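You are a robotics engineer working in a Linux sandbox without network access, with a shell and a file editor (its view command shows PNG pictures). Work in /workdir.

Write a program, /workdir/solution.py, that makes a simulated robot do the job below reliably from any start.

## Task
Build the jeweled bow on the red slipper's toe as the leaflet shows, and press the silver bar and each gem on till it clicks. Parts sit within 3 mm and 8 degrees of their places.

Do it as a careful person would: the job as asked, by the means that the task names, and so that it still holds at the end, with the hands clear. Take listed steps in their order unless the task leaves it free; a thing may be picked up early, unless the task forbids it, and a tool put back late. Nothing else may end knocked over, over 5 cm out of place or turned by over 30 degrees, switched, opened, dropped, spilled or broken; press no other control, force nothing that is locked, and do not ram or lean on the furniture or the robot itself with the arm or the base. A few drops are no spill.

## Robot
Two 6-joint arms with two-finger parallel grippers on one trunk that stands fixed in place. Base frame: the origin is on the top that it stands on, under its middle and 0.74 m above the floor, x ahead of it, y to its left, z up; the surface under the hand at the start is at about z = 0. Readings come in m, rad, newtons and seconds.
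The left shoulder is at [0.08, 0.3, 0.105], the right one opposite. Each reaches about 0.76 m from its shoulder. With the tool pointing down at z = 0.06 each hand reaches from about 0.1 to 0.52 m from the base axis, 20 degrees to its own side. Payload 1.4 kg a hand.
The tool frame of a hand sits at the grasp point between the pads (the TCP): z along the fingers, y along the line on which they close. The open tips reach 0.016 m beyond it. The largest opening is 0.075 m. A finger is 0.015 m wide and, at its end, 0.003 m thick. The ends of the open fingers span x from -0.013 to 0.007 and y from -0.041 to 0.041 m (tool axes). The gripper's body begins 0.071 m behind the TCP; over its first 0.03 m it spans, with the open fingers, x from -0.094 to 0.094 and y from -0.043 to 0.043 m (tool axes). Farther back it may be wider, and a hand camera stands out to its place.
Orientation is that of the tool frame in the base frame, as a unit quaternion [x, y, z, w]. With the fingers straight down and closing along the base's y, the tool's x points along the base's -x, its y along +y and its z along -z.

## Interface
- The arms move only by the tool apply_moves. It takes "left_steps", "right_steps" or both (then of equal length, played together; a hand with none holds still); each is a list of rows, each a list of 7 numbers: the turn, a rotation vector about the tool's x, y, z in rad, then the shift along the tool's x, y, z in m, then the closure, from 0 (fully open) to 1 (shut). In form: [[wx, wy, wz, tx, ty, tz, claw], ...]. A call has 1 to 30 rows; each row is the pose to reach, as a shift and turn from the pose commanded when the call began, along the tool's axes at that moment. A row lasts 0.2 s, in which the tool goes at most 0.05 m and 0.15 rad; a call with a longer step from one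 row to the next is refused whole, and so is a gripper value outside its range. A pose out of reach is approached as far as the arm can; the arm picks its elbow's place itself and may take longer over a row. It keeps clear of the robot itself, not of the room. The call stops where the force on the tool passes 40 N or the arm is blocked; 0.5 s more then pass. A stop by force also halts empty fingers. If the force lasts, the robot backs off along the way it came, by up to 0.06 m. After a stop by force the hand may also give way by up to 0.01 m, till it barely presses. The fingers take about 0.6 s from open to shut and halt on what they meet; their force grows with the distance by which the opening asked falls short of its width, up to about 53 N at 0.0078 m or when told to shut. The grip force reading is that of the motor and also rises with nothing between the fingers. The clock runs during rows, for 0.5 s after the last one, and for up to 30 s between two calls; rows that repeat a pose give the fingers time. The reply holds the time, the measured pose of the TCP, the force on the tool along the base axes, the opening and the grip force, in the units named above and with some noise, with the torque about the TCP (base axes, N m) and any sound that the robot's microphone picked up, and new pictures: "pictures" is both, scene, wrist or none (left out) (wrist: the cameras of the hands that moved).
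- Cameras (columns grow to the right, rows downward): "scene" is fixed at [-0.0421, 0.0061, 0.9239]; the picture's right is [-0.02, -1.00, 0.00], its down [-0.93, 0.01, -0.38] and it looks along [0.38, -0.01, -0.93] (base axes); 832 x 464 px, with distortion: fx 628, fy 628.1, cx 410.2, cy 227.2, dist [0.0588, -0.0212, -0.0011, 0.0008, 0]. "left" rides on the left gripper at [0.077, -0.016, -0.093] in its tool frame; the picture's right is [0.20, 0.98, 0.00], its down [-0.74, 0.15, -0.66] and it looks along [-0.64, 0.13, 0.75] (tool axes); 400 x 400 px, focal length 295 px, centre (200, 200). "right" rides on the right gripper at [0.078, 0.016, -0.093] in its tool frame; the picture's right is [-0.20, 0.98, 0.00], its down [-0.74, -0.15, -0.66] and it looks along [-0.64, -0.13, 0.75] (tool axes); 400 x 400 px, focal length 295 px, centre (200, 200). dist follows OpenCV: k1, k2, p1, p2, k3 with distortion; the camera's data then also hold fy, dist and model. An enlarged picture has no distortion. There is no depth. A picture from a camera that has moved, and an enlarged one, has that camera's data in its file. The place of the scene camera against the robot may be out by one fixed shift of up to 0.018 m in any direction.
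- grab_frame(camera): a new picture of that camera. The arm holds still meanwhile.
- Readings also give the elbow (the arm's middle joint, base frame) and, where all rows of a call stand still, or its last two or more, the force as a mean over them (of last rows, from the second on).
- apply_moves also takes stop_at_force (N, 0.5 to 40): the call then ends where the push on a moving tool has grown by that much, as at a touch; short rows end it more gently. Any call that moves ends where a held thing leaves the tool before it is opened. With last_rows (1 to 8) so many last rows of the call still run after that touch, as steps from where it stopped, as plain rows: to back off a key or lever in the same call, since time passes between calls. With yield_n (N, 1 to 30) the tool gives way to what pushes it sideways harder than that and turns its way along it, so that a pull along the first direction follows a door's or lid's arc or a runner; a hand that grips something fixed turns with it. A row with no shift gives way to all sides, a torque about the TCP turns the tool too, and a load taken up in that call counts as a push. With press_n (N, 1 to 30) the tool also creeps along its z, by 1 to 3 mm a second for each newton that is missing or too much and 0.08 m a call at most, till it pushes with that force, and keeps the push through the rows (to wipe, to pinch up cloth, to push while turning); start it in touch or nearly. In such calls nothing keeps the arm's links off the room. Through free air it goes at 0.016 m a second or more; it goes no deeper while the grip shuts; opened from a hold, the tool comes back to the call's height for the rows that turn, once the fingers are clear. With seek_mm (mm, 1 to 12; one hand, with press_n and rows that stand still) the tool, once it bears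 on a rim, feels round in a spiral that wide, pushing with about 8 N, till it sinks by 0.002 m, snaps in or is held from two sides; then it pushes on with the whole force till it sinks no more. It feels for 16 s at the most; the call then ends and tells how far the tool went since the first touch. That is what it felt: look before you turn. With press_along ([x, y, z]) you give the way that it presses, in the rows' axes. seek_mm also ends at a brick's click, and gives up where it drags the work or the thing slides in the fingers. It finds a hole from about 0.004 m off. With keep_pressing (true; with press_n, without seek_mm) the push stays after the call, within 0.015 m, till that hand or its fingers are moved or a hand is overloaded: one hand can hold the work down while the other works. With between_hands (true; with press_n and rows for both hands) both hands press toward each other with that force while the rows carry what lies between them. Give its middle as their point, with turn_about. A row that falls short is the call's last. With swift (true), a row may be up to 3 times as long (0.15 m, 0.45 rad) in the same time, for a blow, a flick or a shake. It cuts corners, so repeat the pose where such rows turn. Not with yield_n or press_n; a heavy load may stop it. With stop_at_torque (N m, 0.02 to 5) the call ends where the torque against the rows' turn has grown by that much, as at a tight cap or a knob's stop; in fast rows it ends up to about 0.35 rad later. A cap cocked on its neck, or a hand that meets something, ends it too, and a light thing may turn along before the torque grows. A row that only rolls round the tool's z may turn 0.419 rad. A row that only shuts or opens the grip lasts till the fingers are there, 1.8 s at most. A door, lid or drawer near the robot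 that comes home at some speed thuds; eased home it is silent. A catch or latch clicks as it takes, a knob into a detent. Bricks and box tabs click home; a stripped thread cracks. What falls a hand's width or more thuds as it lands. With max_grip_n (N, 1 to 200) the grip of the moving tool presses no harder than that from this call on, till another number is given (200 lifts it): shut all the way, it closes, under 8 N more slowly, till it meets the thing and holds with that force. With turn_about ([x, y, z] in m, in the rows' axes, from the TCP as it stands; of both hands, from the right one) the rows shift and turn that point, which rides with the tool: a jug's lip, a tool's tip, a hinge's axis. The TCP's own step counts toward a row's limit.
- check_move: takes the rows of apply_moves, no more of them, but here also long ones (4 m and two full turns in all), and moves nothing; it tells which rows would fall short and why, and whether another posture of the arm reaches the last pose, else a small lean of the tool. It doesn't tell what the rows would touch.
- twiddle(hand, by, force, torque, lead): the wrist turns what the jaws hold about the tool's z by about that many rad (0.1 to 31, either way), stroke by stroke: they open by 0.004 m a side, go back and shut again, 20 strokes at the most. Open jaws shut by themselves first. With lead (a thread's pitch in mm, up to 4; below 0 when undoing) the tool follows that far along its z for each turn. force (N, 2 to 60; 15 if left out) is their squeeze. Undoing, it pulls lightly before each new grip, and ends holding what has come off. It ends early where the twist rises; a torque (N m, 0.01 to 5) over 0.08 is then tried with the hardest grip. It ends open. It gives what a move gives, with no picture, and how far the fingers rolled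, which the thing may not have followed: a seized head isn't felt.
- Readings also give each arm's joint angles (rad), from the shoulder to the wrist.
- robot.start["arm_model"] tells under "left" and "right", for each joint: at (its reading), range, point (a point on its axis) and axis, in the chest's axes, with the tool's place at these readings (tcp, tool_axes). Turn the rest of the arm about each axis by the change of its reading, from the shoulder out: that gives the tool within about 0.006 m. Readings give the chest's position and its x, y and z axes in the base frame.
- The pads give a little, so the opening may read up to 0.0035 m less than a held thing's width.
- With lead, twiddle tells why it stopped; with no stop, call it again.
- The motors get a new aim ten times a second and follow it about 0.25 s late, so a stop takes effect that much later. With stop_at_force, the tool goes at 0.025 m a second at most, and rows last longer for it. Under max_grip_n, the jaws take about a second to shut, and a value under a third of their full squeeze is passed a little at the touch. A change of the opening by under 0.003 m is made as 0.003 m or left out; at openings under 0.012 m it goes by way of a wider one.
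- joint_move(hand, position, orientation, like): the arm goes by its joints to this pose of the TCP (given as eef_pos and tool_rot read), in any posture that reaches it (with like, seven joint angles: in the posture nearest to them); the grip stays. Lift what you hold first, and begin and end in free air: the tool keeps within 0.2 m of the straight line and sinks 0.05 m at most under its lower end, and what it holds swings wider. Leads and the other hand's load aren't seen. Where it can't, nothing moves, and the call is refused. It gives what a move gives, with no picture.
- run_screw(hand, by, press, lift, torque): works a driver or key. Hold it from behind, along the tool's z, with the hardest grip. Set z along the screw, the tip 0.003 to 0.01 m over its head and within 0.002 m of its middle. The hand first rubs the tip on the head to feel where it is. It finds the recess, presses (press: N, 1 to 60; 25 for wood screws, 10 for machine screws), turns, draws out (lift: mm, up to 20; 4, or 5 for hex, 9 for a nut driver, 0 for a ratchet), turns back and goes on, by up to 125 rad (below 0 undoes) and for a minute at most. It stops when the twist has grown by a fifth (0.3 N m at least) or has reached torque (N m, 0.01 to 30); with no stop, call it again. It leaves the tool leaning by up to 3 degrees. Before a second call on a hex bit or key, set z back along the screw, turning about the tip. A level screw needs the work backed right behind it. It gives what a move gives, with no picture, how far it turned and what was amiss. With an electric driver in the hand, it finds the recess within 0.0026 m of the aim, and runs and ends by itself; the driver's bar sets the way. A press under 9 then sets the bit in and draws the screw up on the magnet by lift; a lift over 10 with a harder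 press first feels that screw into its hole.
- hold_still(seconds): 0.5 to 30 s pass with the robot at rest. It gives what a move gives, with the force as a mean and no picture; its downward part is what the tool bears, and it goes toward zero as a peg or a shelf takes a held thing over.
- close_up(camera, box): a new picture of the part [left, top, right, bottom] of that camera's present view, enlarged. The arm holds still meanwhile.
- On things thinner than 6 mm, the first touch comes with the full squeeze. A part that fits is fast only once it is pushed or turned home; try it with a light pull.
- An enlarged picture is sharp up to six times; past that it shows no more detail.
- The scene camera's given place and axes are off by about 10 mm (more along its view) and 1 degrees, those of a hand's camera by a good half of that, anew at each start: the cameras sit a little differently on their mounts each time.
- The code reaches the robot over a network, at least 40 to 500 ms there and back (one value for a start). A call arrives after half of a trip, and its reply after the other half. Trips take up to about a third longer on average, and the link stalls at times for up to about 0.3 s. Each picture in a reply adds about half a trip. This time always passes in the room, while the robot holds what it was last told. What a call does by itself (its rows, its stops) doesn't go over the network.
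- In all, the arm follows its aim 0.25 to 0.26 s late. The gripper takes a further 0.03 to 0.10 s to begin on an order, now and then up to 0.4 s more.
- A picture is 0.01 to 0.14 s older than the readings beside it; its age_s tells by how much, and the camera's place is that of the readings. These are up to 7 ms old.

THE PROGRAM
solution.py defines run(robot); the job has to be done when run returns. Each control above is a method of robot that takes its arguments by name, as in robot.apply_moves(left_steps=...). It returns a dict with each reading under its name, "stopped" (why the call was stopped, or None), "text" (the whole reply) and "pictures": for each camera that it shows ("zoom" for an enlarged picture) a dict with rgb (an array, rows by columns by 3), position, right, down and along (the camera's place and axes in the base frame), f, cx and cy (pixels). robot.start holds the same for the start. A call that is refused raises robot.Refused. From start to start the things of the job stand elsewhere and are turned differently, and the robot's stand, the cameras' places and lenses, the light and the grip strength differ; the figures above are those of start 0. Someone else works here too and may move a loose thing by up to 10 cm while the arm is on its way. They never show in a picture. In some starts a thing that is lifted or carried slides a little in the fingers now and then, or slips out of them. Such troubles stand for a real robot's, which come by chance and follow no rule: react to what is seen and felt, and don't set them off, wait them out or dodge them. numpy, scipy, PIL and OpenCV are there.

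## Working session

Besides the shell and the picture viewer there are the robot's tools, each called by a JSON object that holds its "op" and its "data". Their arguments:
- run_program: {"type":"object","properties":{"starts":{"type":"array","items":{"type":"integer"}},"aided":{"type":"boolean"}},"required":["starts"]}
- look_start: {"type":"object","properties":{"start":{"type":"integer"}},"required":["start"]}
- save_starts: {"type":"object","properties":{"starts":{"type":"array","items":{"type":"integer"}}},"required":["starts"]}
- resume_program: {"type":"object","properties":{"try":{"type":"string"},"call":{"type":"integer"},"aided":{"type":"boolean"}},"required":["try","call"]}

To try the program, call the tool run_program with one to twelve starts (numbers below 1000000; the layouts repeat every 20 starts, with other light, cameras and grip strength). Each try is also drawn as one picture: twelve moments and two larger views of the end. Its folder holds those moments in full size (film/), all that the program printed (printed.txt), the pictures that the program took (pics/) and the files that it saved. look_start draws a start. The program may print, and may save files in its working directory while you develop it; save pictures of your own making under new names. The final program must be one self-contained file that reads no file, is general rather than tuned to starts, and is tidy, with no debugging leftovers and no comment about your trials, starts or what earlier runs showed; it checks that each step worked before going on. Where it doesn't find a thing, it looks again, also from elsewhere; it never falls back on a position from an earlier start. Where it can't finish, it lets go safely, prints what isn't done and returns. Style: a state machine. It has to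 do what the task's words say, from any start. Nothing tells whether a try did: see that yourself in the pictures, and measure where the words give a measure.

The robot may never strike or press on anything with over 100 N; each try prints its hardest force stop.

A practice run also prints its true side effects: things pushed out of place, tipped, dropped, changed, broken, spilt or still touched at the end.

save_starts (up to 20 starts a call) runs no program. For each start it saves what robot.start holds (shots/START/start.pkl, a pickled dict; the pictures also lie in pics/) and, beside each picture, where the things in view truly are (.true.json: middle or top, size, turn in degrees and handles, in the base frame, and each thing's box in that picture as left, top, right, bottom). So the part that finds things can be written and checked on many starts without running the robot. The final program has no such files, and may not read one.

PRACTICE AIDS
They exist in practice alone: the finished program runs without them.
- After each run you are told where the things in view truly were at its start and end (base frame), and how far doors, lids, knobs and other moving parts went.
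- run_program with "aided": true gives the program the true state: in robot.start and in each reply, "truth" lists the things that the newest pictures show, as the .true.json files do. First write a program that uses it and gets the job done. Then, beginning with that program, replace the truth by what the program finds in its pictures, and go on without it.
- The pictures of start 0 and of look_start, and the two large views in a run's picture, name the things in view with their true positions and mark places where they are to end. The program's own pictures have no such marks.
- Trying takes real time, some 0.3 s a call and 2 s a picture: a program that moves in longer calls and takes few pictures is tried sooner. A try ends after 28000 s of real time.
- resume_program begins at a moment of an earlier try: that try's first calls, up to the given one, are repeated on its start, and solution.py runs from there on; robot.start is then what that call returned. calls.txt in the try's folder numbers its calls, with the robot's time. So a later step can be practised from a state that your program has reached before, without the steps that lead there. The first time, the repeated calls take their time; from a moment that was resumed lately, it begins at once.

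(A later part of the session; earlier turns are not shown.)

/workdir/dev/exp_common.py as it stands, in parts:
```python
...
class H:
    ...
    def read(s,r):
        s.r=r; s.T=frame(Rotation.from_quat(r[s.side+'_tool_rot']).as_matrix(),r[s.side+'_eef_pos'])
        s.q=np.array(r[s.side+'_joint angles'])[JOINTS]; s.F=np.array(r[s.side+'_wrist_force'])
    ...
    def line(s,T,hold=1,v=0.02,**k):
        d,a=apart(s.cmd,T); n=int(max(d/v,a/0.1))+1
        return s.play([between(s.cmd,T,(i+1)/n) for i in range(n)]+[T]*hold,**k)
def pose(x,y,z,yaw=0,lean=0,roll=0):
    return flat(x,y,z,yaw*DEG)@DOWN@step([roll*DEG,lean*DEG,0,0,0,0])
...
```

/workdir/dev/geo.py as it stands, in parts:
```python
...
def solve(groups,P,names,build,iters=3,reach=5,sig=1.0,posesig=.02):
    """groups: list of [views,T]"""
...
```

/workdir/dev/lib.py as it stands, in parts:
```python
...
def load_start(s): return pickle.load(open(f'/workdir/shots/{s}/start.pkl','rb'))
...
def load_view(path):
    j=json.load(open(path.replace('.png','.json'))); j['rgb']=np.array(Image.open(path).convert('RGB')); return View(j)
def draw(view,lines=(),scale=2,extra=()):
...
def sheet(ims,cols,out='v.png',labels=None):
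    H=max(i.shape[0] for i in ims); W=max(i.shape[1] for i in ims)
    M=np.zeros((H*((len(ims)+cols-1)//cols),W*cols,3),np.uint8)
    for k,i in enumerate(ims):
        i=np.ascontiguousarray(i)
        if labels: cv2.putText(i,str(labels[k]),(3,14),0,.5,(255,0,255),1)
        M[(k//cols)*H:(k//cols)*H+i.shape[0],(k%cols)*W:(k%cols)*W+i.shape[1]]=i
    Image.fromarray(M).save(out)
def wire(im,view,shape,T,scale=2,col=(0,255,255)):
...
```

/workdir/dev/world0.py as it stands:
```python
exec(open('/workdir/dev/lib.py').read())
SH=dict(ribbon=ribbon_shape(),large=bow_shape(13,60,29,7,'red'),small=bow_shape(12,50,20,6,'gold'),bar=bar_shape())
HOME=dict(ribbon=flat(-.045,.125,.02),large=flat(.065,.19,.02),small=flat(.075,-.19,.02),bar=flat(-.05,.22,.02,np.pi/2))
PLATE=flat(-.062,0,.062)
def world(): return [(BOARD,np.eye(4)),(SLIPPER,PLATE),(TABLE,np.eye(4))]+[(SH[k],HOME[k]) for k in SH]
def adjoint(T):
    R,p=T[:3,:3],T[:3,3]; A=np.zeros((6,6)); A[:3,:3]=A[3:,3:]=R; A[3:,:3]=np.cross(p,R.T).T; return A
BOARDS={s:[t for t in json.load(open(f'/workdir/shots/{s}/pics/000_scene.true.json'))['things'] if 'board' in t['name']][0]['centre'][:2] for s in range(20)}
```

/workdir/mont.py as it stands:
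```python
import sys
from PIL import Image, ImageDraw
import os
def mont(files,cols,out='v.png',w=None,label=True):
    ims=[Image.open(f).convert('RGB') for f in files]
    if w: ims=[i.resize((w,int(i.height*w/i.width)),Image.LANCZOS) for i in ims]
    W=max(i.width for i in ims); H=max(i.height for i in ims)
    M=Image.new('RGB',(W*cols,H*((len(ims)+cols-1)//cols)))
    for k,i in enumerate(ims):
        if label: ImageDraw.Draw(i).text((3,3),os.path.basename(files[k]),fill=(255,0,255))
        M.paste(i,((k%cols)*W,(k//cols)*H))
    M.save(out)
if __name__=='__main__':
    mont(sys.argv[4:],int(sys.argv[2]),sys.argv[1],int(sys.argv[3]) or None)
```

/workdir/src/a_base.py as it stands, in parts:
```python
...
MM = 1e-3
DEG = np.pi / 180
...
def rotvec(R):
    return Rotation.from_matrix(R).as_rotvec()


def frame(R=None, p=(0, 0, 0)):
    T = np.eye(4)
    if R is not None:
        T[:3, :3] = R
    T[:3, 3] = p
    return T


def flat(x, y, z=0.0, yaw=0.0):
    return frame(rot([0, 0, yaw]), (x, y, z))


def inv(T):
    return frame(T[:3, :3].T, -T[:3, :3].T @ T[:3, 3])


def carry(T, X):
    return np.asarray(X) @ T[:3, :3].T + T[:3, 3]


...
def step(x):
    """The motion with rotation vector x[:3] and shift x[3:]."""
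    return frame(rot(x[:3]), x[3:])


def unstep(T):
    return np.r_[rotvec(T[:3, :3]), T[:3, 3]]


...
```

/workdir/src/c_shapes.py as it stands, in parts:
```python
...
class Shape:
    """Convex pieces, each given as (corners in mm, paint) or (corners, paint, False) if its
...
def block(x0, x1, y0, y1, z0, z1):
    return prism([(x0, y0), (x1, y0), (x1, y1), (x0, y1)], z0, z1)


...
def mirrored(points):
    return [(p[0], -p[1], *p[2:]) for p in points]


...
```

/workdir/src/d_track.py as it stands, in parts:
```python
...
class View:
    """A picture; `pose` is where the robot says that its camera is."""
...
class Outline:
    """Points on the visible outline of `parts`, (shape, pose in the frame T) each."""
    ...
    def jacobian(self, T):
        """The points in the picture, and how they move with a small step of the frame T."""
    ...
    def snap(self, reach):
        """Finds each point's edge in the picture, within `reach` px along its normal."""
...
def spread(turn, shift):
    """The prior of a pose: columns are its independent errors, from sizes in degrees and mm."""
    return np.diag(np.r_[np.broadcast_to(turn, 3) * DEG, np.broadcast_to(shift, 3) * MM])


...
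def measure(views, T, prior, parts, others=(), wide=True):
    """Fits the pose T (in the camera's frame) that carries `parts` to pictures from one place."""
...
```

```bash
cd /workdir; ls runs/007_start12 runs/007_start12/pics; cat runs/007_start12/printed.txt; cat dev/t4.py; cat dev/geo.py
```

```text
runs/007_start12:
calls.txt
film
film.png
pics
printed.txt
solution.py

runs/007_start12/pics:
000_left.json
000_left.png
000_right.json
000_right.png
000_scene.json
000_scene.png
003_left.json
003_left.png
005_zoom.json
005_zoom.png
006_zoom.json
006_zoom.png
007_left.json
007_left.png
008_left.json
008_left.png
009_left.json
009_left.png
011_zoom.json
011_zoom.png
012_left.json
012_left.png
013_zoom.json
013_zoom.png
017_zoom.json
017_zoom.png
018_zoom.json
018_zoom.png
020_zoom.json
020_zoom.png
021_zoom.json
021_zoom.png
024_zoom.json
024_zoom.png
025_zoom.json
025_zoom.png
027_zoom.json
027_zoom.png
028_zoom.json
028_zoom.png
031_zoom.json
031_zoom.png
032_zoom.json
032_zoom.png
037_right.json
037_right.png
038_zoom.json
038_zoom.png
039_zoom.json
039_zoom.png
040_right.json
040_right.png
042_right.json
042_right.png
043_right.json
043_right.png
044_zoom.json
044_zoom.png
045_right.json
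045_right.png
047_zoom.json
047_zoom.png
left 0 0.075 0.1
left 0.3 0.0531 0.0
left 0.6 0.03 0.0
left 0.8 0.015 0.0
left 1 0.0 39.7
STOPPED stopped in row 8 (right hand): the force on the tool passed its limit at 40 N (the readings are from after the stop); the commanded pose is now the measured one
right 0 0.075 0.1
right 0.3 0.0531 0.1
right 0.6 0.03 0.0
right 0.8 0.015 0.0
right 1 0.0 40.9
Traceback (most recent call last):
  File "solution.py", line 234, in run
    print(it%3,e0,(h.T[:3,3]-T[:3,3])*1e3,(h.chain.inverse(h.T)-q)*1e3,h.r['right_mean force'])
                                                                       ~~~^^^^^^^^^^^^^^^^^^^^
KeyError: 'right_mean force'
exec(open('/workdir/dev/world0.py').read())
OUT=pickle.load(open('dev/camposes.pkl','rb'))
def torques(c,q):
    a,p=c.axes(q); fr=c.frames(q); tool=fr[-1]@c.home
    ms=[(1.5,(p[1]+p[2])/2,1),(1.0,(p[2]+p[3])/2,2),(.5,(p[3]+p[4])/2,3),(.4,p[5],4),(.7,carry(tool,[-.04,0,-.09]),5)]
    return np.array([sum(m*a[j]@np.cross(x-p[j],[0,0,-9.8]) for m,x,l in ms if l>=j) for j in range(6)])
def design(c,r,prev,terms):
    q=c.inverse(r['tool']); cam=r['read']; R=cam[:3,:3]
    J=c.jacobian(q,cam[:3,3]); J=np.vstack([R.T@J[:3],R.T@J[3:]])
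    cols=[];sig=[];nm=[]
    def add(M,s,n): cols.append(M); sig.extend(np.broadcast_to(s,M.shape[1])); nm.extend([n+str(i) for i in range(M.shape[1])])
    add(np.eye(6),[.02]*3+[.005]*3,'cam'); add(J,.03,'off')
    tau=torques(c,q)
    if 'flex' in terms: add(J*tau,[1e-9,.005,.005,.02,.02,.02],'flex')
    if 'gain' in terms: add(J*(q-c.at),.02,'gain')
    if 'sin' in terms: add(J*np.sin(q),.02,'sin'); add(J*np.cos(q),.02,'cos')
    if 'play' in terms: add(J*np.sign(q-prev),.005,'play')
    if 'gplay' in terms: add(J*np.tanh(tau/.03),.005,'gplay')
    if 'base' in terms: add(adjoint(inv(cam)),[.005]*3+[.003]*3,'base')
    if 'link' in terms:
        for k,F in enumerate(c.frames(q)[:-1]): add(adjoint(inv(cam)@F@frame(None,c.point[k])),[.004]*3+[.001]*3,'L%d_'%k)
    return np.hstack(cols),np.array(sig),nm,tau
def fit(s,side,terms,show=False):
    c=Chain(load_start(s),side); rows=[r for r in OUT[s] if r['side']==side]; prev=c.at; D=[]
    for r in rows:
        A,sig,nm,tau=design(c,r,prev,terms); prev=c.inverse(r['tool'])
        e=unstep(inv(r['read'])@r['cam']); C=np.linalg.inv(r['I']+1e-2*np.eye(6))+np.diag([.001]*3+[.0003]*3)**2
        D.append((A,e,np.linalg.inv(C),r))
    H=np.diag(1/sig**2)+sum(A.T@W@A for A,e,W,r in D); g=sum(A.T@W@e for A,e,W,r in D); x=np.linalg.solve(H,g)
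    loo=[]
    for A,e,W,r in D:
        xl=np.linalg.solve(H-A.T@W@A,g-A.T@W@e); d=e-A@xl
        tc=adjoint(inv(r['tool'])@r['read'])@d
        loo.append(np.r_[d@W@d,tc])
    loo=np.array(loo)
    print(s,side,terms,'chi2 med %.1f mean %.1f'%(np.median(loo[:,0]),loo[:,0].mean()),'tool rms deg',loo[:,1:4].std(0)/DEG,'mm',loo[:,4:].std(0)*1e3)
    if show:
        sd=np.sqrt(np.diag(np.linalg.inv(H))); print('   ',' '.join('%s=%.1f(%.1f)'%(n,v*1e3,d*1e3) for n,v,d in zip(nm,x,sd) if d>1e-7))
if __name__=='__main__':
  np.set_printoptions(precision=2)
  for s,side in ((0,'left'),(9,'left'),(0,'right')):
    for terms in ([],['flex'],['flex','gain'],['flex','sin'],['flex','play'],['flex','gplay'],['flex','base'],['flex','link'],['flex','gain','play','gplay','base']):
        fit(s,side,terms,len(terms)==5 or terms==['flex'])
exec(open('/workdir/dev/world0.py').read())
from scipy.spatial import cKDTree
P0=dict(top=12.3,pad0=-105,pad1=5,pady0=-255,pady1=-95,padz=15.3,b0=-62,b1=-32,by0=44.5,by1=54.5,bz=28,c0=45,c1=85,cy0=33.5,cy1=43.5,
 plx=-62.5,plh=11,ply=18,plz=62.5,pinr=2.5,pinh=22,pinc=2,pint=1.3,pinx=0,
 rz=20.5,rt=4.5,r0=12,r1=17,r2=-4,r3=-44,r4=40,r5=-41,r6=27,r7=-52,r8=20,r9=-12,
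 lz=20.5,lt=6.5,lw=13,lk=17,ll=60,lW=29,lr=4, sz=20.5,st=5.5,sw=12,sk=17,sl=50,sW=20,sr=4,
 Bz=20.5,Bt=5,Bh=8,Bw=10,Bl=46,Br=4,Bs=9.7,Bg=19.3,Bb=37,Bgr=8.7,Bbr=8.2,hx=120,hy=280)
def build(P):
    class p: pass
    p.__dict__
    p=type('p',(),P)
    blocks=[block(p.b0,p.b1,p.by0,p.by1,p.top,p.bz),block(p.c0,p.c1,p.cy0,p.cy1,p.top,p.bz)]
    board=Shape([(block(-p.hx,p.hx,-p.hy,p.hy,p.top-p.mat,p.top),'board'),(block(-p.hx,p.hx,-p.hy,p.hy,0,p.top-p.mat),'wood',False),(block(p.pad0,p.pad1,p.pady0,p.pady1,p.top,p.padz),'pad')]+[(b,'wood') for b in blocks+[mirrored(b) for b in blocks]])
    pins=[ring(p.pinx,y,p.pinr,0)+ring(p.pinx,y,p.pinr,p.pinh-p.pinc)+ring(p.pinx,y,p.pint,p.pinh) for y in (11,-11)]
    sl=Shape([(SLIPPER.corners[0]*1e3,'red',False),(SLIPPER.corners[1]*1e3,'other',False),(block(-p.plh,p.plh,-p.ply,p.ply,-12,0),'silver')]+[(q,'silver') for q in pins])
    halves=[prism(o,0,p.rt) for o in ([(p.r2,0),(p.r2,p.r1),(p.r3,p.r4),(p.r5,p.r6),(p.r9,2)],[(p.r2,0),(p.r2,5),(p.r5,p.r6),(p.r7,p.r8),(p.r9,0)])]
    rib=Shape([(q,'blue') for q in [block(p.r2,p.r0,-p.r1,p.r1,0,p.rt)]+halves+[mirrored(h) for h in halves]])
    def bow(w,k,l,W,r,t,paint):
        wing=prism(rounded([(w,k),(W,l),(-W,l),(-w,k)],[0,r,r,0]),0,t)
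        return Shape([(block(-w,w,-k,k,0,t),paint),(wing,paint),(mirrored(wing),paint)])
    base=prism(rounded([(p.Bw,p.Bl),(-p.Bw,p.Bl),(-p.Bw,-p.Bl),(p.Bw,-p.Bl)],[p.Br]*4),0,p.Bt)
    pc=[base,block(-p.Bs,p.Bs,-p.Bs,p.Bs,p.Bt,p.Bh)]
    for y,r in ((p.Bg,p.Bgr),(p.Bb,p.Bbr)): pc+=[ring(0,s*y,r,p.Bt)+ring(0,s*y,r,p.Bh) for s in (1,-1)]
    return [(board,np.eye(4)),(sl,flat(p.plx*MM,0,p.plz*MM)),(TABLE,np.eye(4)),(rib,flat(-.045,.125,p.rz*MM)),(bow(p.lw,p.lk,p.ll,p.lW,p.lr,p.lt,'red'),flat(.065,.19,p.lz*MM)),
      (bow(p.sw,p.sk,p.sl,p.sW,p.sr,p.st,'gold'),flat(.075,-.19,p.sz*MM)),(Shape([(q,'silver') for q in pc]),flat(-.05,.22,p.Bz*MM,np.pi/2))]
def solve(groups,P,names,build,iters=3,reach=5,sig=1.0,posesig=.02):
    """groups: list of [views,T]"""
    for it in range(iters):
        W=build(P); Ws=[build({**P,k:P[k]+0.1}) for k in names]
        A=[];b=[];n=len(names); meta=[]
        for g,(vs,T) in enumerate(groups):
            for v in vs:
                L=Outline(v,T,W,[],count=300)
                if len(L.X)<5: continue
                L.snap(reach); u,J=L.jacobian(T); miss=np.sum(L.n*(L.edge-u),1)
                M=np.zeros((len(u),n+6*len(groups)+3)); M[:,n+6*g:n+6*g+6]=np.einsum('pk,pkx->px',L.n,J)*1e-3
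                M[:,-3:-1]=L.n; M[:,-1]=(L.inner>=PAINT['red'])*1.0
                # derivative of the outline by moving matching corners
                for k,Wk in enumerate(Ws):
                    for pi,((s0,T0),(s1,T1)) in enumerate(zip(W,Wk)):
                        m=L.part==pi
                        if not m.any() or (s0.ends.shape==s1.ends.shape and np.allclose(s0.ends,s1.ends,atol=1e-9) and np.allclose(T0,T1,atol=1e-9)): continue
                        E0=carry(T0,s0.ends); X=L.X[m]; d=E0[:,1]-E0[:,0]
                        t=np.einsum('pek,ek->pe',X[:,None]-E0[None,:,0],d)/np.sum(d*d,1); t=np.clip(t,0,1)
                        dist=np.linalg.norm(E0[None,:,0]+t[...,None]*d[None]-X[:,None],axis=2); e=dist.argmin(1)
                        # same edge in the changed shape: nearest with like direction
                        E1=carry(T1,s1.ends); d1=E1[:,1]-E1[:,0]
                        t1=np.einsum('pek,ek->pe',X[:,None]-E1[None,:,0],d1)/np.sum(d1*d1,1)
                        Q=E1[None,:,0]+np.clip(t1,-.1,1.1)[...,None]*d1[None]
                        cost=np.linalg.norm(Q-X[:,None],axis=2)+0.02*(1-np.abs(unit(d)[e]@unit(d1).T))+0.002*np.linalg.norm(s0.faces[e].sum(1)[:,None]-s1.faces.sum(1)[None],axis=2)+1.0*(s0.owner[e][:,None]!=s1.owner[None])
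                        X1=Q[np.arange(len(X)),cost.argmin(1)]
                        M[m,k]=np.sum(L.n[m]*(v.project(carry(T,X1))-u[m]),1)/0.1
                A.append(M[L.found]); b.append(miss[L.found])
        A=np.vstack(A); b=np.concatenate(b); x=np.zeros(A.shape[1])
        pr=np.r_[np.full(n,1/sig**2),np.full(6*len(groups),1/(posesig*1e3)**2),[1e4,1e4,1]]
        for s in (2,1.2,.8,.6,.6):
            w=1/(1+((b-A@x)/s)**2)**2/4
            H=A.T@(A*w[:,None])+np.diag(pr); x=np.linalg.solve(H,A.T@(w*b))
        sd=np.sqrt(np.diag(np.linalg.inv(H)))
        for k,nm in enumerate(names): P[nm]+=x[k]
        for g in range(len(groups)): groups[g][1]=groups[g][1]@step(x[n+6*g:n+6*g+6]*1e-3)
        print('it',it,'n',len(b),'med',np.median(np.abs(b-A@x)),'bias',x[-3:])
    print(', '.join('%s=%.2f(%.2f)'%(k,P[k],sd[i]) for i,k in enumerate(names)))
    return P
if __name__=='__main__':
    CAL=pickle.load(open('dev/cal2.pkl','rb')); G=[]
    for s in (6,0,12,7):
        G.append([[load_view(f) for f in sorted(glob.glob(f'runs/005_start{s}/pics/*_zoom.png'))][1:],CAL[s]])
    G[1][0]+=[load_view(f) for f in sorted(glob.glob(f'runs/003_start0/pics/*_zoom.png'))][:4]
    P=dict(P0); P['top']=12.0
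    for k in ('padz','bz','plz','rz','lz','sz','Bz'): P[k]-=.3
    P=solve(G,P,[k for k in P if k not in('top','hx','hy')],build,iters=4)
    pickle.dump((P,[g[1] for g in G]),open('dev/geo.pkl','wb'))
```

```bash
cd /workdir; P=runs/007_start12/pics; python3 mont.py a.png 4 400 $P/003_left.png $P/005_zoom.png $P/006_zoom.png $P/007_left.png $P/008_left.png $P/009_left.png $P/011_zoom.png $P/012_left.png $P/013_zoom.png $P/042_right.png $P/043_right.png $P/044_zoom.png; python3 mont.py b.png 2 832 $P/017_zoom.png $P/018_zoom.png $P/020_zoom.png $P/021_zoom.png $P/024_zoom.png $P/025_zoom.png;  python3 mont.py c.png 2 832 $P/027_zoom.png $P/028_zoom.png $P/031_zoom.png $P/032_zoom.png
```

```text
(no output)
```

View /workdir/a.png

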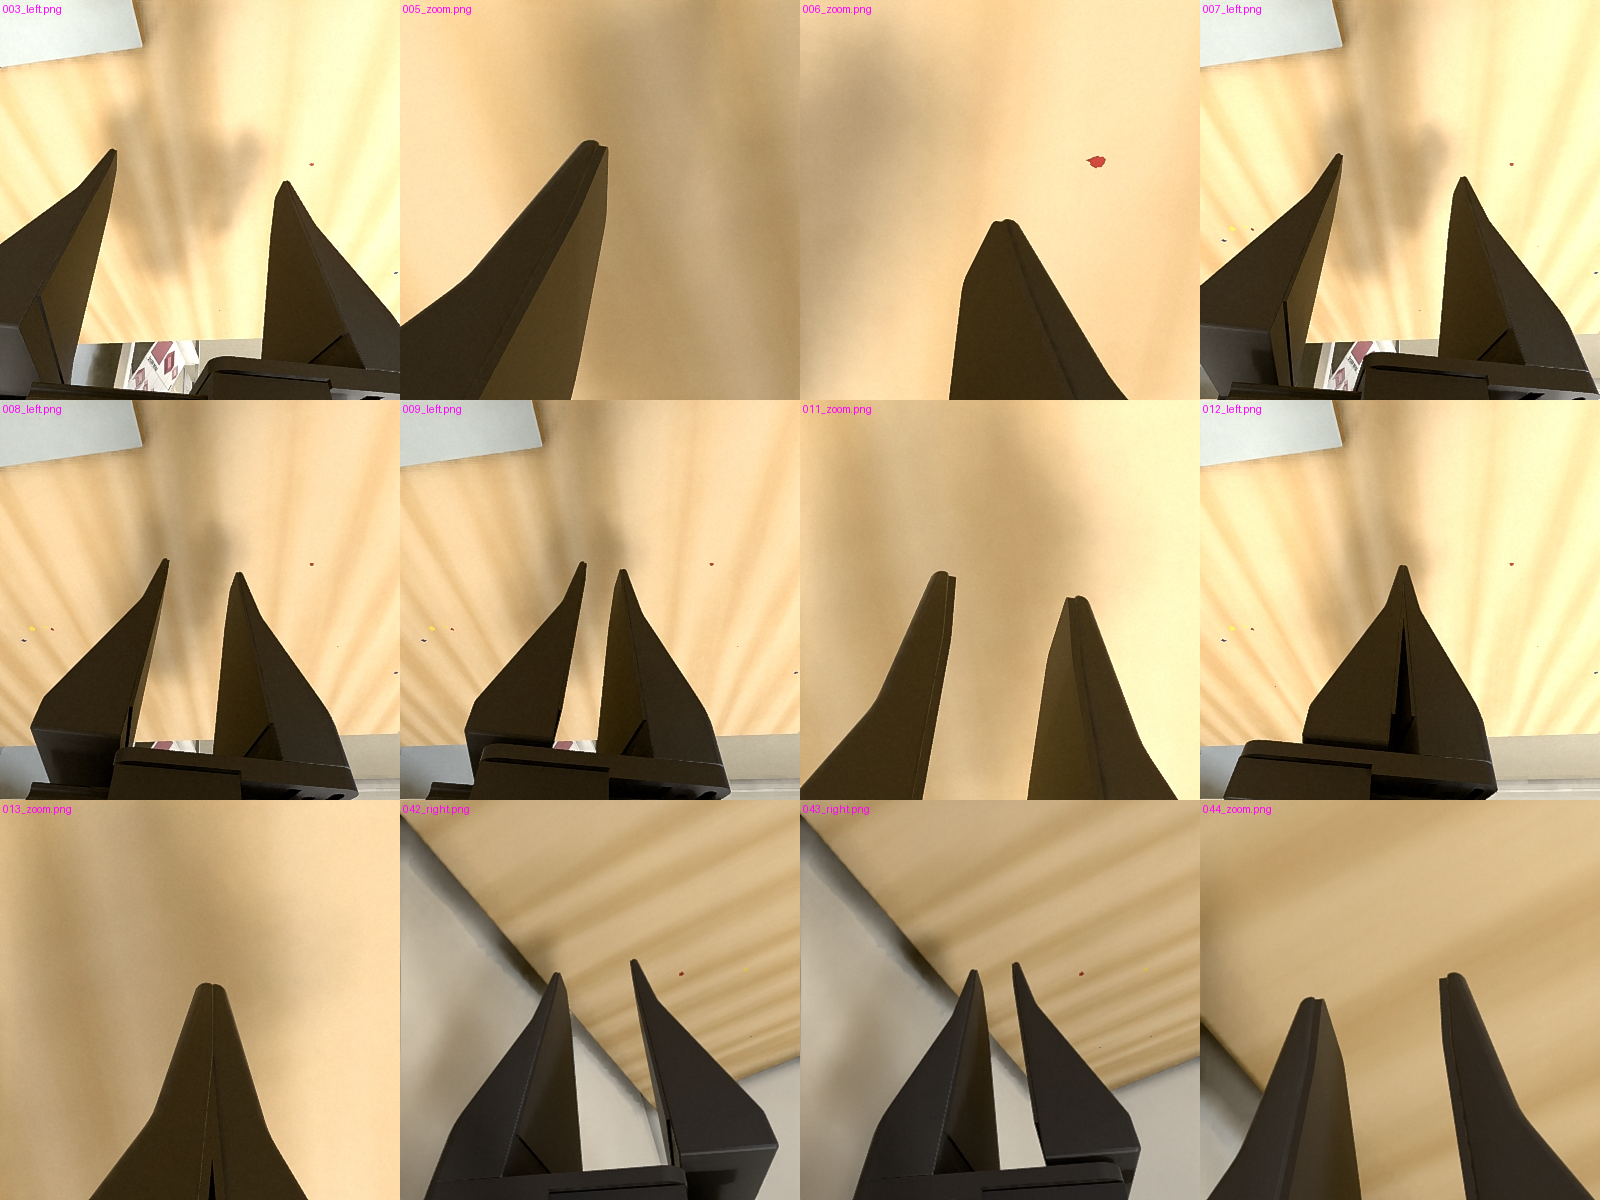

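View /workdir/b.png

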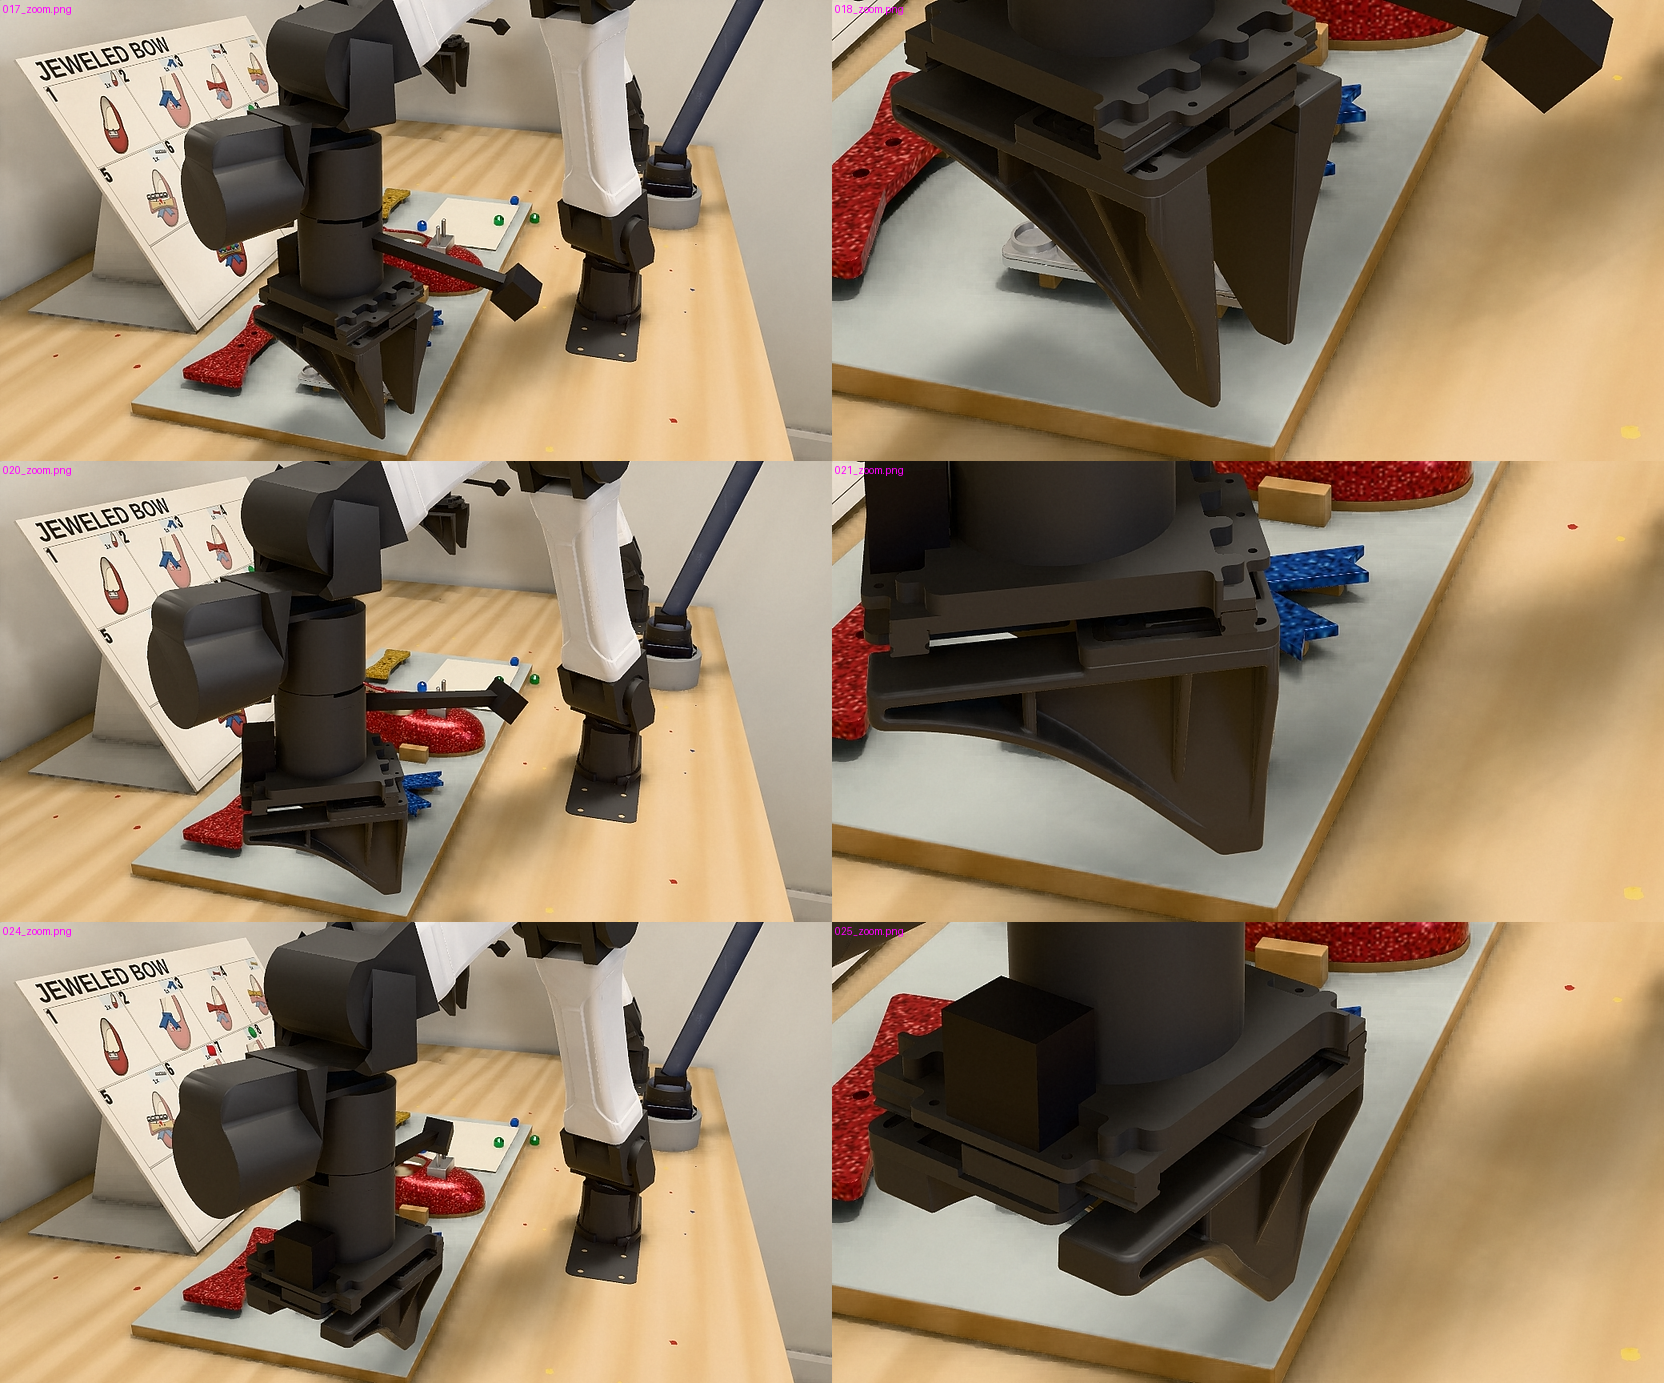

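```bash
cd /workdir; cat > dev/geo3.py <<'EOF'
exec(open('/workdir/dev/world0.py').read())
def fitdims(groups,P,names,pieces,iters=3,reach=5,sig=1.0,verbose=True):
    """groups: list of dict(T=pose in cam, prior=6xk, views=[(view,[(key,pose)...])], others); pieces(P)->{key:[(corners,paint)]}"""
    for g in groups: g.setdefault('T0',g['T'].copy()); g.setdefault('z',np.zeros(g['prior'].shape[1]))
    P0=dict(P)
    for it in range(iters):
        D=pieces(P); S={k:Shape(v) for k,v in D.items()}
        flatc=lambda D:{k:np.vstack([np.array(p[0],float) for p in v])*MM for k,v in D.items()}
        C=flatc(D); dC=[{k:(c-C[k])/.01 for k,c in flatc(pieces({**P,n:P[n]+.01})).items()} for n in names]
        pairs={}
        for k,v in D.items():
            o=0;pp=[]
            for p in v:
                X=np.array(p[0],float); h=ConvexHull(X); e=set()
                for i,oo in enumerate(h.neighbors):
                    for c,j in enumerate(oo):
                        if h.equations[i,:3]@h.equations[j,:3]<.9999: e.add(tuple(sorted(np.delete(h.simplices[i],c)+o)))
                pp+=list(e); o+=len(X)
            pairs[k]=np.array(pp)
        n=len(names); offs=np.cumsum([n]+[g['prior'].shape[1] for g in groups]); A=[];b=[]
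        for gi,g in enumerate(groups):
            T=g['T']; g['lines']=[]
            for v,parts in g['views']:
                L=Outline(v,T,[(S[k],Q) for k,Q in parts],g.get('others',[]),count=250)
                if len(L.X)<5: continue
                L.snap(reach); u,J=L.jacobian(T); miss=np.sum(L.n*(L.edge-u),1); L.miss=miss; L.good=L.found&(np.abs(miss)<1.5); g['lines'].append(L)
                J=np.einsum('pk,pkx->px',L.n,J); M=np.zeros((len(u),offs[-1])); M[:,offs[gi]:offs[gi+1]]=J@g['prior']
                for pi,(k,Q) in enumerate(parts):
                    m=L.part==pi
                    if not m.any(): continue
                    X=carry(inv(Q),L.X[m]); a,c=C[k][pairs[k][:,0]],C[k][pairs[k][:,1]]; d=c-a
                    t=np.clip(np.einsum('pek,ek->pe',X[:,None]-a,d)/np.sum(d*d,1),0,1)
                    e=np.linalg.norm(a+t[...,None]*d-X[:,None],axis=2).argmin(1); t=t[np.arange(len(e)),e][:,None]
                    for j,dc in enumerate(dC):
                        dX=(dc[k][pairs[k][e,0]]*(1-t)+dc[k][pairs[k][e,1]]*t)@Q[:3,:3].T
                        M[m,j]=np.sum(J[m,3:]*dX,1)
                A.append(M[L.found]); b.append(miss[L.found])
        A=np.vstack(A); b=np.concatenate(b); x=np.zeros(A.shape[1])
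        pr=np.r_[np.full(n,1/sig**2),np.ones(offs[-1]-n)]; cur=np.concatenate([[0*(P[k]-P0[k]) for k in names]]+[g['z'] for g in groups])
        for s in (reach/2,reach/3,1.2,.8,.8):
            w=1/(1+((b-A@x)/s)**2)**2/4
            H=A.T@(A*w[:,None])+np.diag(pr); x=np.linalg.solve(H,A.T@(w*b)-pr*cur)
        sd=np.sqrt(np.diag(np.linalg.inv(H)))
        for k,nm in enumerate(names): P[nm]+=x[k]
        for gi,g in enumerate(groups): g['z']=g['z']+x[offs[gi]:offs[gi+1]]; g['T']=g['T0']@step(g['prior']@g['z'])
        if verbose: print('it',it,'n',len(b),'med %.2f'%np.median(np.abs(b-A@x)))
    print(', '.join('%s=%.2f(%.2f)'%(k,P[k],sd[i]) for i,k in enumerate(names)))
    return P
EOF
cat > dev/fing.py <<'EOF'
exec(open('/workdir/dev/geo3.py').read())
P=dict(z0=16,a0=-5,b0=4,t0=3, z1=-4,a1=-20,b1=6,t1=6, z2=-45,a2=-60,b2=9,t2=22)
def pieces(P):
    p=type('p',(),P)
    sec=lambda z,a,b,t:block(a,b,0,t,z,z)[::2]
    s0,s1,s2=sec(p.z0,p.a0,p.b0,p.t0),sec(p.z1,p.a1,p.b1,p.t1),sec(p.z2,p.a2,p.b2,p.t2)
    f=[(s0+s1,'finger'),(s1+s2,'finger')]
    return dict(L=f,R=[(mirrored(c),q) for c,q in f])
def jaws(w): return [('L',flat(0,w/2)),('R',flat(0,-w/2))]
def nominal(s,side):
    st=load_start(s); v=View(st['pictures'][side]); T=frame(Rotation.from_quat(st[side+'_tool_rot']).as_matrix(),st[side+'_eef_pos'])
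    return v,inv(v.pose)@T,st[side+'_width']
if __name__=='__main__':
    S={k:Shape(v) for k,v in pieces(P).items()}; ims=[]
    for s in range(20):
        print(s,[np.round(inv(nominal(s,side)[1])[:3,3]*1e3,1) for side in('left','right')], np.round(rotvec(nominal(s,'left')[1][:3,:3])/DEG,1))
    for s in (0,3,7,12):
      for side in ('left','right'):
        v,T,w=nominal(s,side); parts=[(S[k],Q) for k,Q in jaws(w)]
        f=measure([v],T,spread(1,5),parts)
        im=draw(v,f.outlines,1)
        for sh,Q in parts: wire(im,v,sh,f.T@Q,1)
        ims.append(im); print(s,side,f.share,unstep(inv(T)@f.T)*1e3)
    sheet(ims,4)
EOF
python3 dev/fing.py
```

```text
0 [array([ 77.7, -16.4, -93.7]), array([ 77.2,  15.5, -93.2])] [ 34.4  28.  -74.7]
1 [array([ 77.1, -15.8, -93.9]), array([ 77.1,  16.5, -92.8])] [ 34.3  28.  -74.7]
2 [array([ 77.2, -15.9, -93.8]), array([ 77.8,  16.8, -93.3])] [ 34.4  27.8 -74.6]
3 [array([ 77.3, -15.6, -93.8]), array([ 77.9,  17. , -93. ])] [ 34.3  27.9 -74.7]
4 [array([ 77.3, -16.5, -94. ]), array([ 76.8,  16.7, -93.1])] [ 34.3  27.9 -74.7]
5 [array([ 77. , -16.1, -93.6]), array([ 71.8,  15.7, -87.7])] [ 34.3  28.  -74.6]
6 [array([ 77.3, -16.5, -93.7]), array([ 76.7,  16.1, -93.3])] [ 34.5  27.9 -74.8]
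7 [array([ 77.8, -16.5, -93.8]), array([ 76.5,  15.2, -93.2])] [ 34.3  27.9 -74.7]
8 [array([ 77.7, -15.5, -93.4]), array([ 78. ,  16.5, -93.3])] [ 34.3  28.  -74.6]
9 [array([ 77.6, -16.1, -93.8]), array([ 76.8,  15.9, -93.2])] [ 34.3  28.  -74.8]
10 [array([ 78. , -15.6, -93.9]), array([ 78.3,  15.5, -93.2])] [ 34.6  28.  -74.7]
11 [array([ 76.8, -16.1, -93.7]), array([ 76.5,  16.9, -93. ])] [ 34.4  28.  -74.7]
12 [array([ 77.1, -15.7, -94. ]), array([ 77.4,  16.7, -93.1])] [ 34.3  27.9 -74.7]
13 [array([ 77.4, -15.6, -93.6]), array([ 78.1,  16.4, -93.5])] [ 34.3  27.8 -74.8]
14 [array([ 77. , -16.1, -93.8]), array([ 76.7,  16.5, -93. ])] [ 34.4  28.  -74.8]
15 [array([ 78. , -15.9, -93.4]), array([ 76.4,  15.3, -91.7])] [ 34.5  28.  -74.8]
16 [array([ 76.9, -15.9, -93.7]), array([ 77.6,  16.8, -93.1])] [ 34.4  27.9 -74.7]
17 [array([ 78. , -16.3, -93.3]), array([ 77.6,  15.6, -93.3])] [ 34.4  28.  -74.8]
18 [array([ 78. , -16.4, -93.9]), array([ 77.5,  15. , -93.2])] [ 34.4  27.9 -74.7]
19 [array([ 78.2, -16.1, -93.8]), array([ 77.8,  15.1, -93.1])] [ 34.4  28.  -74.7]
0 left 0.548 [ 15.2092  35.2362  72.4278   2.5805  -1.1913 -12.782 ]
0 right 0.512 [ -2.7873  34.7138 -64.9065  -3.3002  -6.2975  -7.8773]
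3 left 0.412 [ 8.5608 38.7687 32.0875 -3.1262  2.2233  0.884 ]
3 right 0.448 [  0.2965  42.604   24.376   -0.7723   2.9755 -10.1908]
7 left 0.46 [ 14.5231  41.4336  41.5038   3.2729   1.4756 -12.6008]
7 right 0.436 [ -8.7438  18.8008 -63.5485   2.1852  -0.6049  -4.3973]
12 left 0.392 [-12.5817  46.0015  20.1447  -0.3492   1.457   -5.8695]
12 right 0.512 [-18.0847  37.5003 -69.3852   5.0772  -1.9952 -12.7043]
```

View /workdir/v.png

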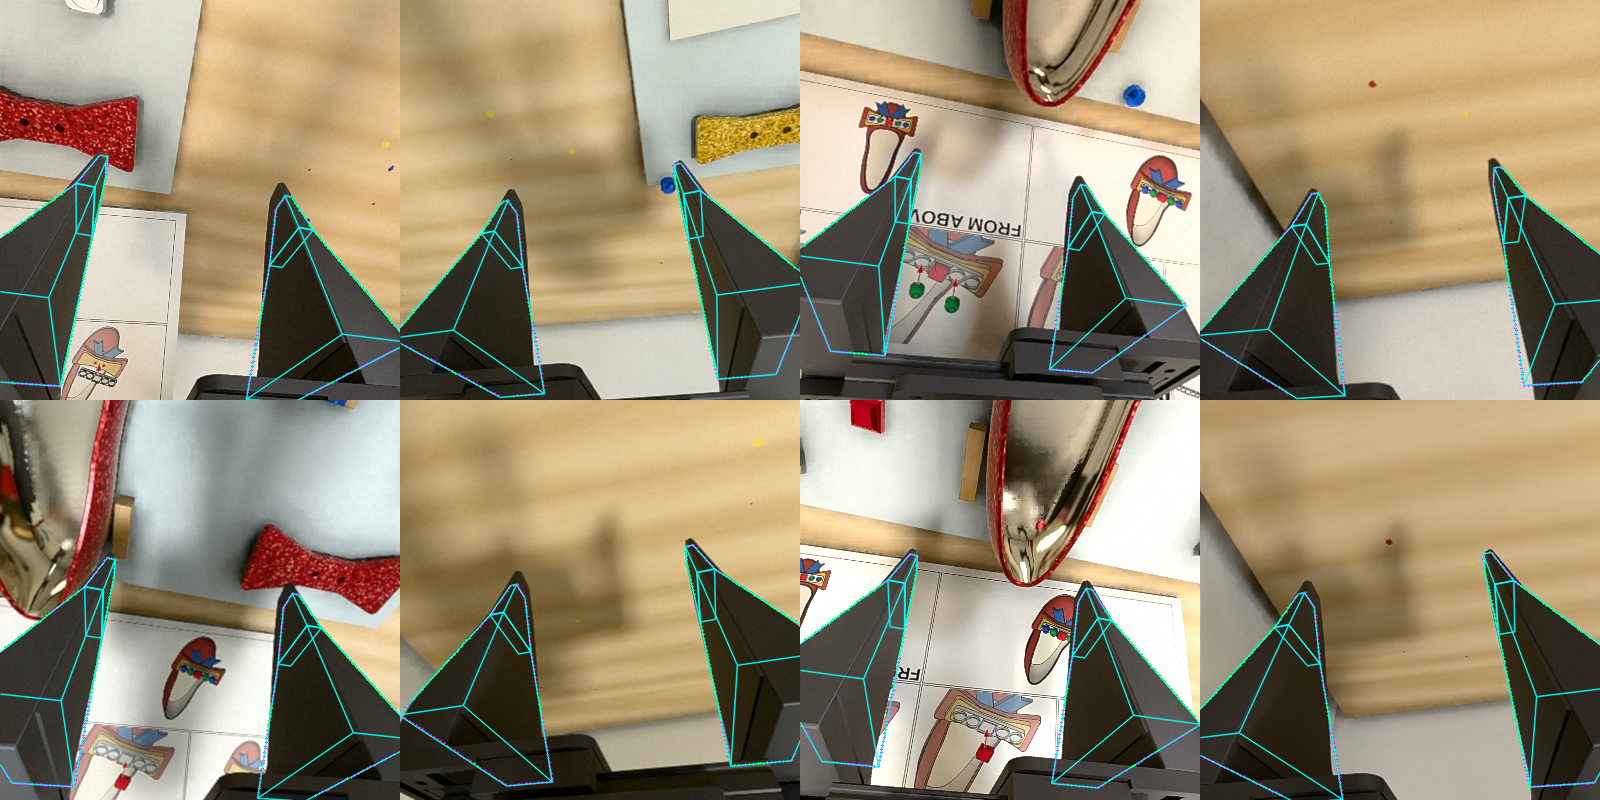

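```bash
cd /workdir; cat > dev/fing2.py <<'EOF'
exec(open('/workdir/dev/fing.py').read().split("if __name__")[0])
exec(open('/workdir/dev/exp_common.py').read())
D='runs/007_start12/pics/'
S={k:Shape(v) for k,v in pieces(P).items()}; ims=[]
for n,yaw in ((18,-20),(21,30),(25,75),(28,120),(32,165)):
    v=load_view(D+'%03d_zoom.png'%n); T=inv(v.pose)@pose(.2,.6,.07,yaw); parts=[(S[k],Q) for k,Q in jaws(.03)]
    im=draw(v,[],1)
    for sh,Q in parts: wire(im,v,sh,T@Q,1)
    for x in range(0,832,50): cv2.line(im,(x,0),(x,6),(255,255,0)); cv2.putText(im,str(x),(x,30),0,.35,(255,255,0))
    for y in range(0,461,50): cv2.line(im,(0,y),(6,y),(255,255,0)); cv2.putText(im,str(y),(8,y+4),0,.35,(255,255,0))
    ims.append(im)
sheet(ims,2)
EOF
python3 dev/fing2.py
```

```text
(no output)
```

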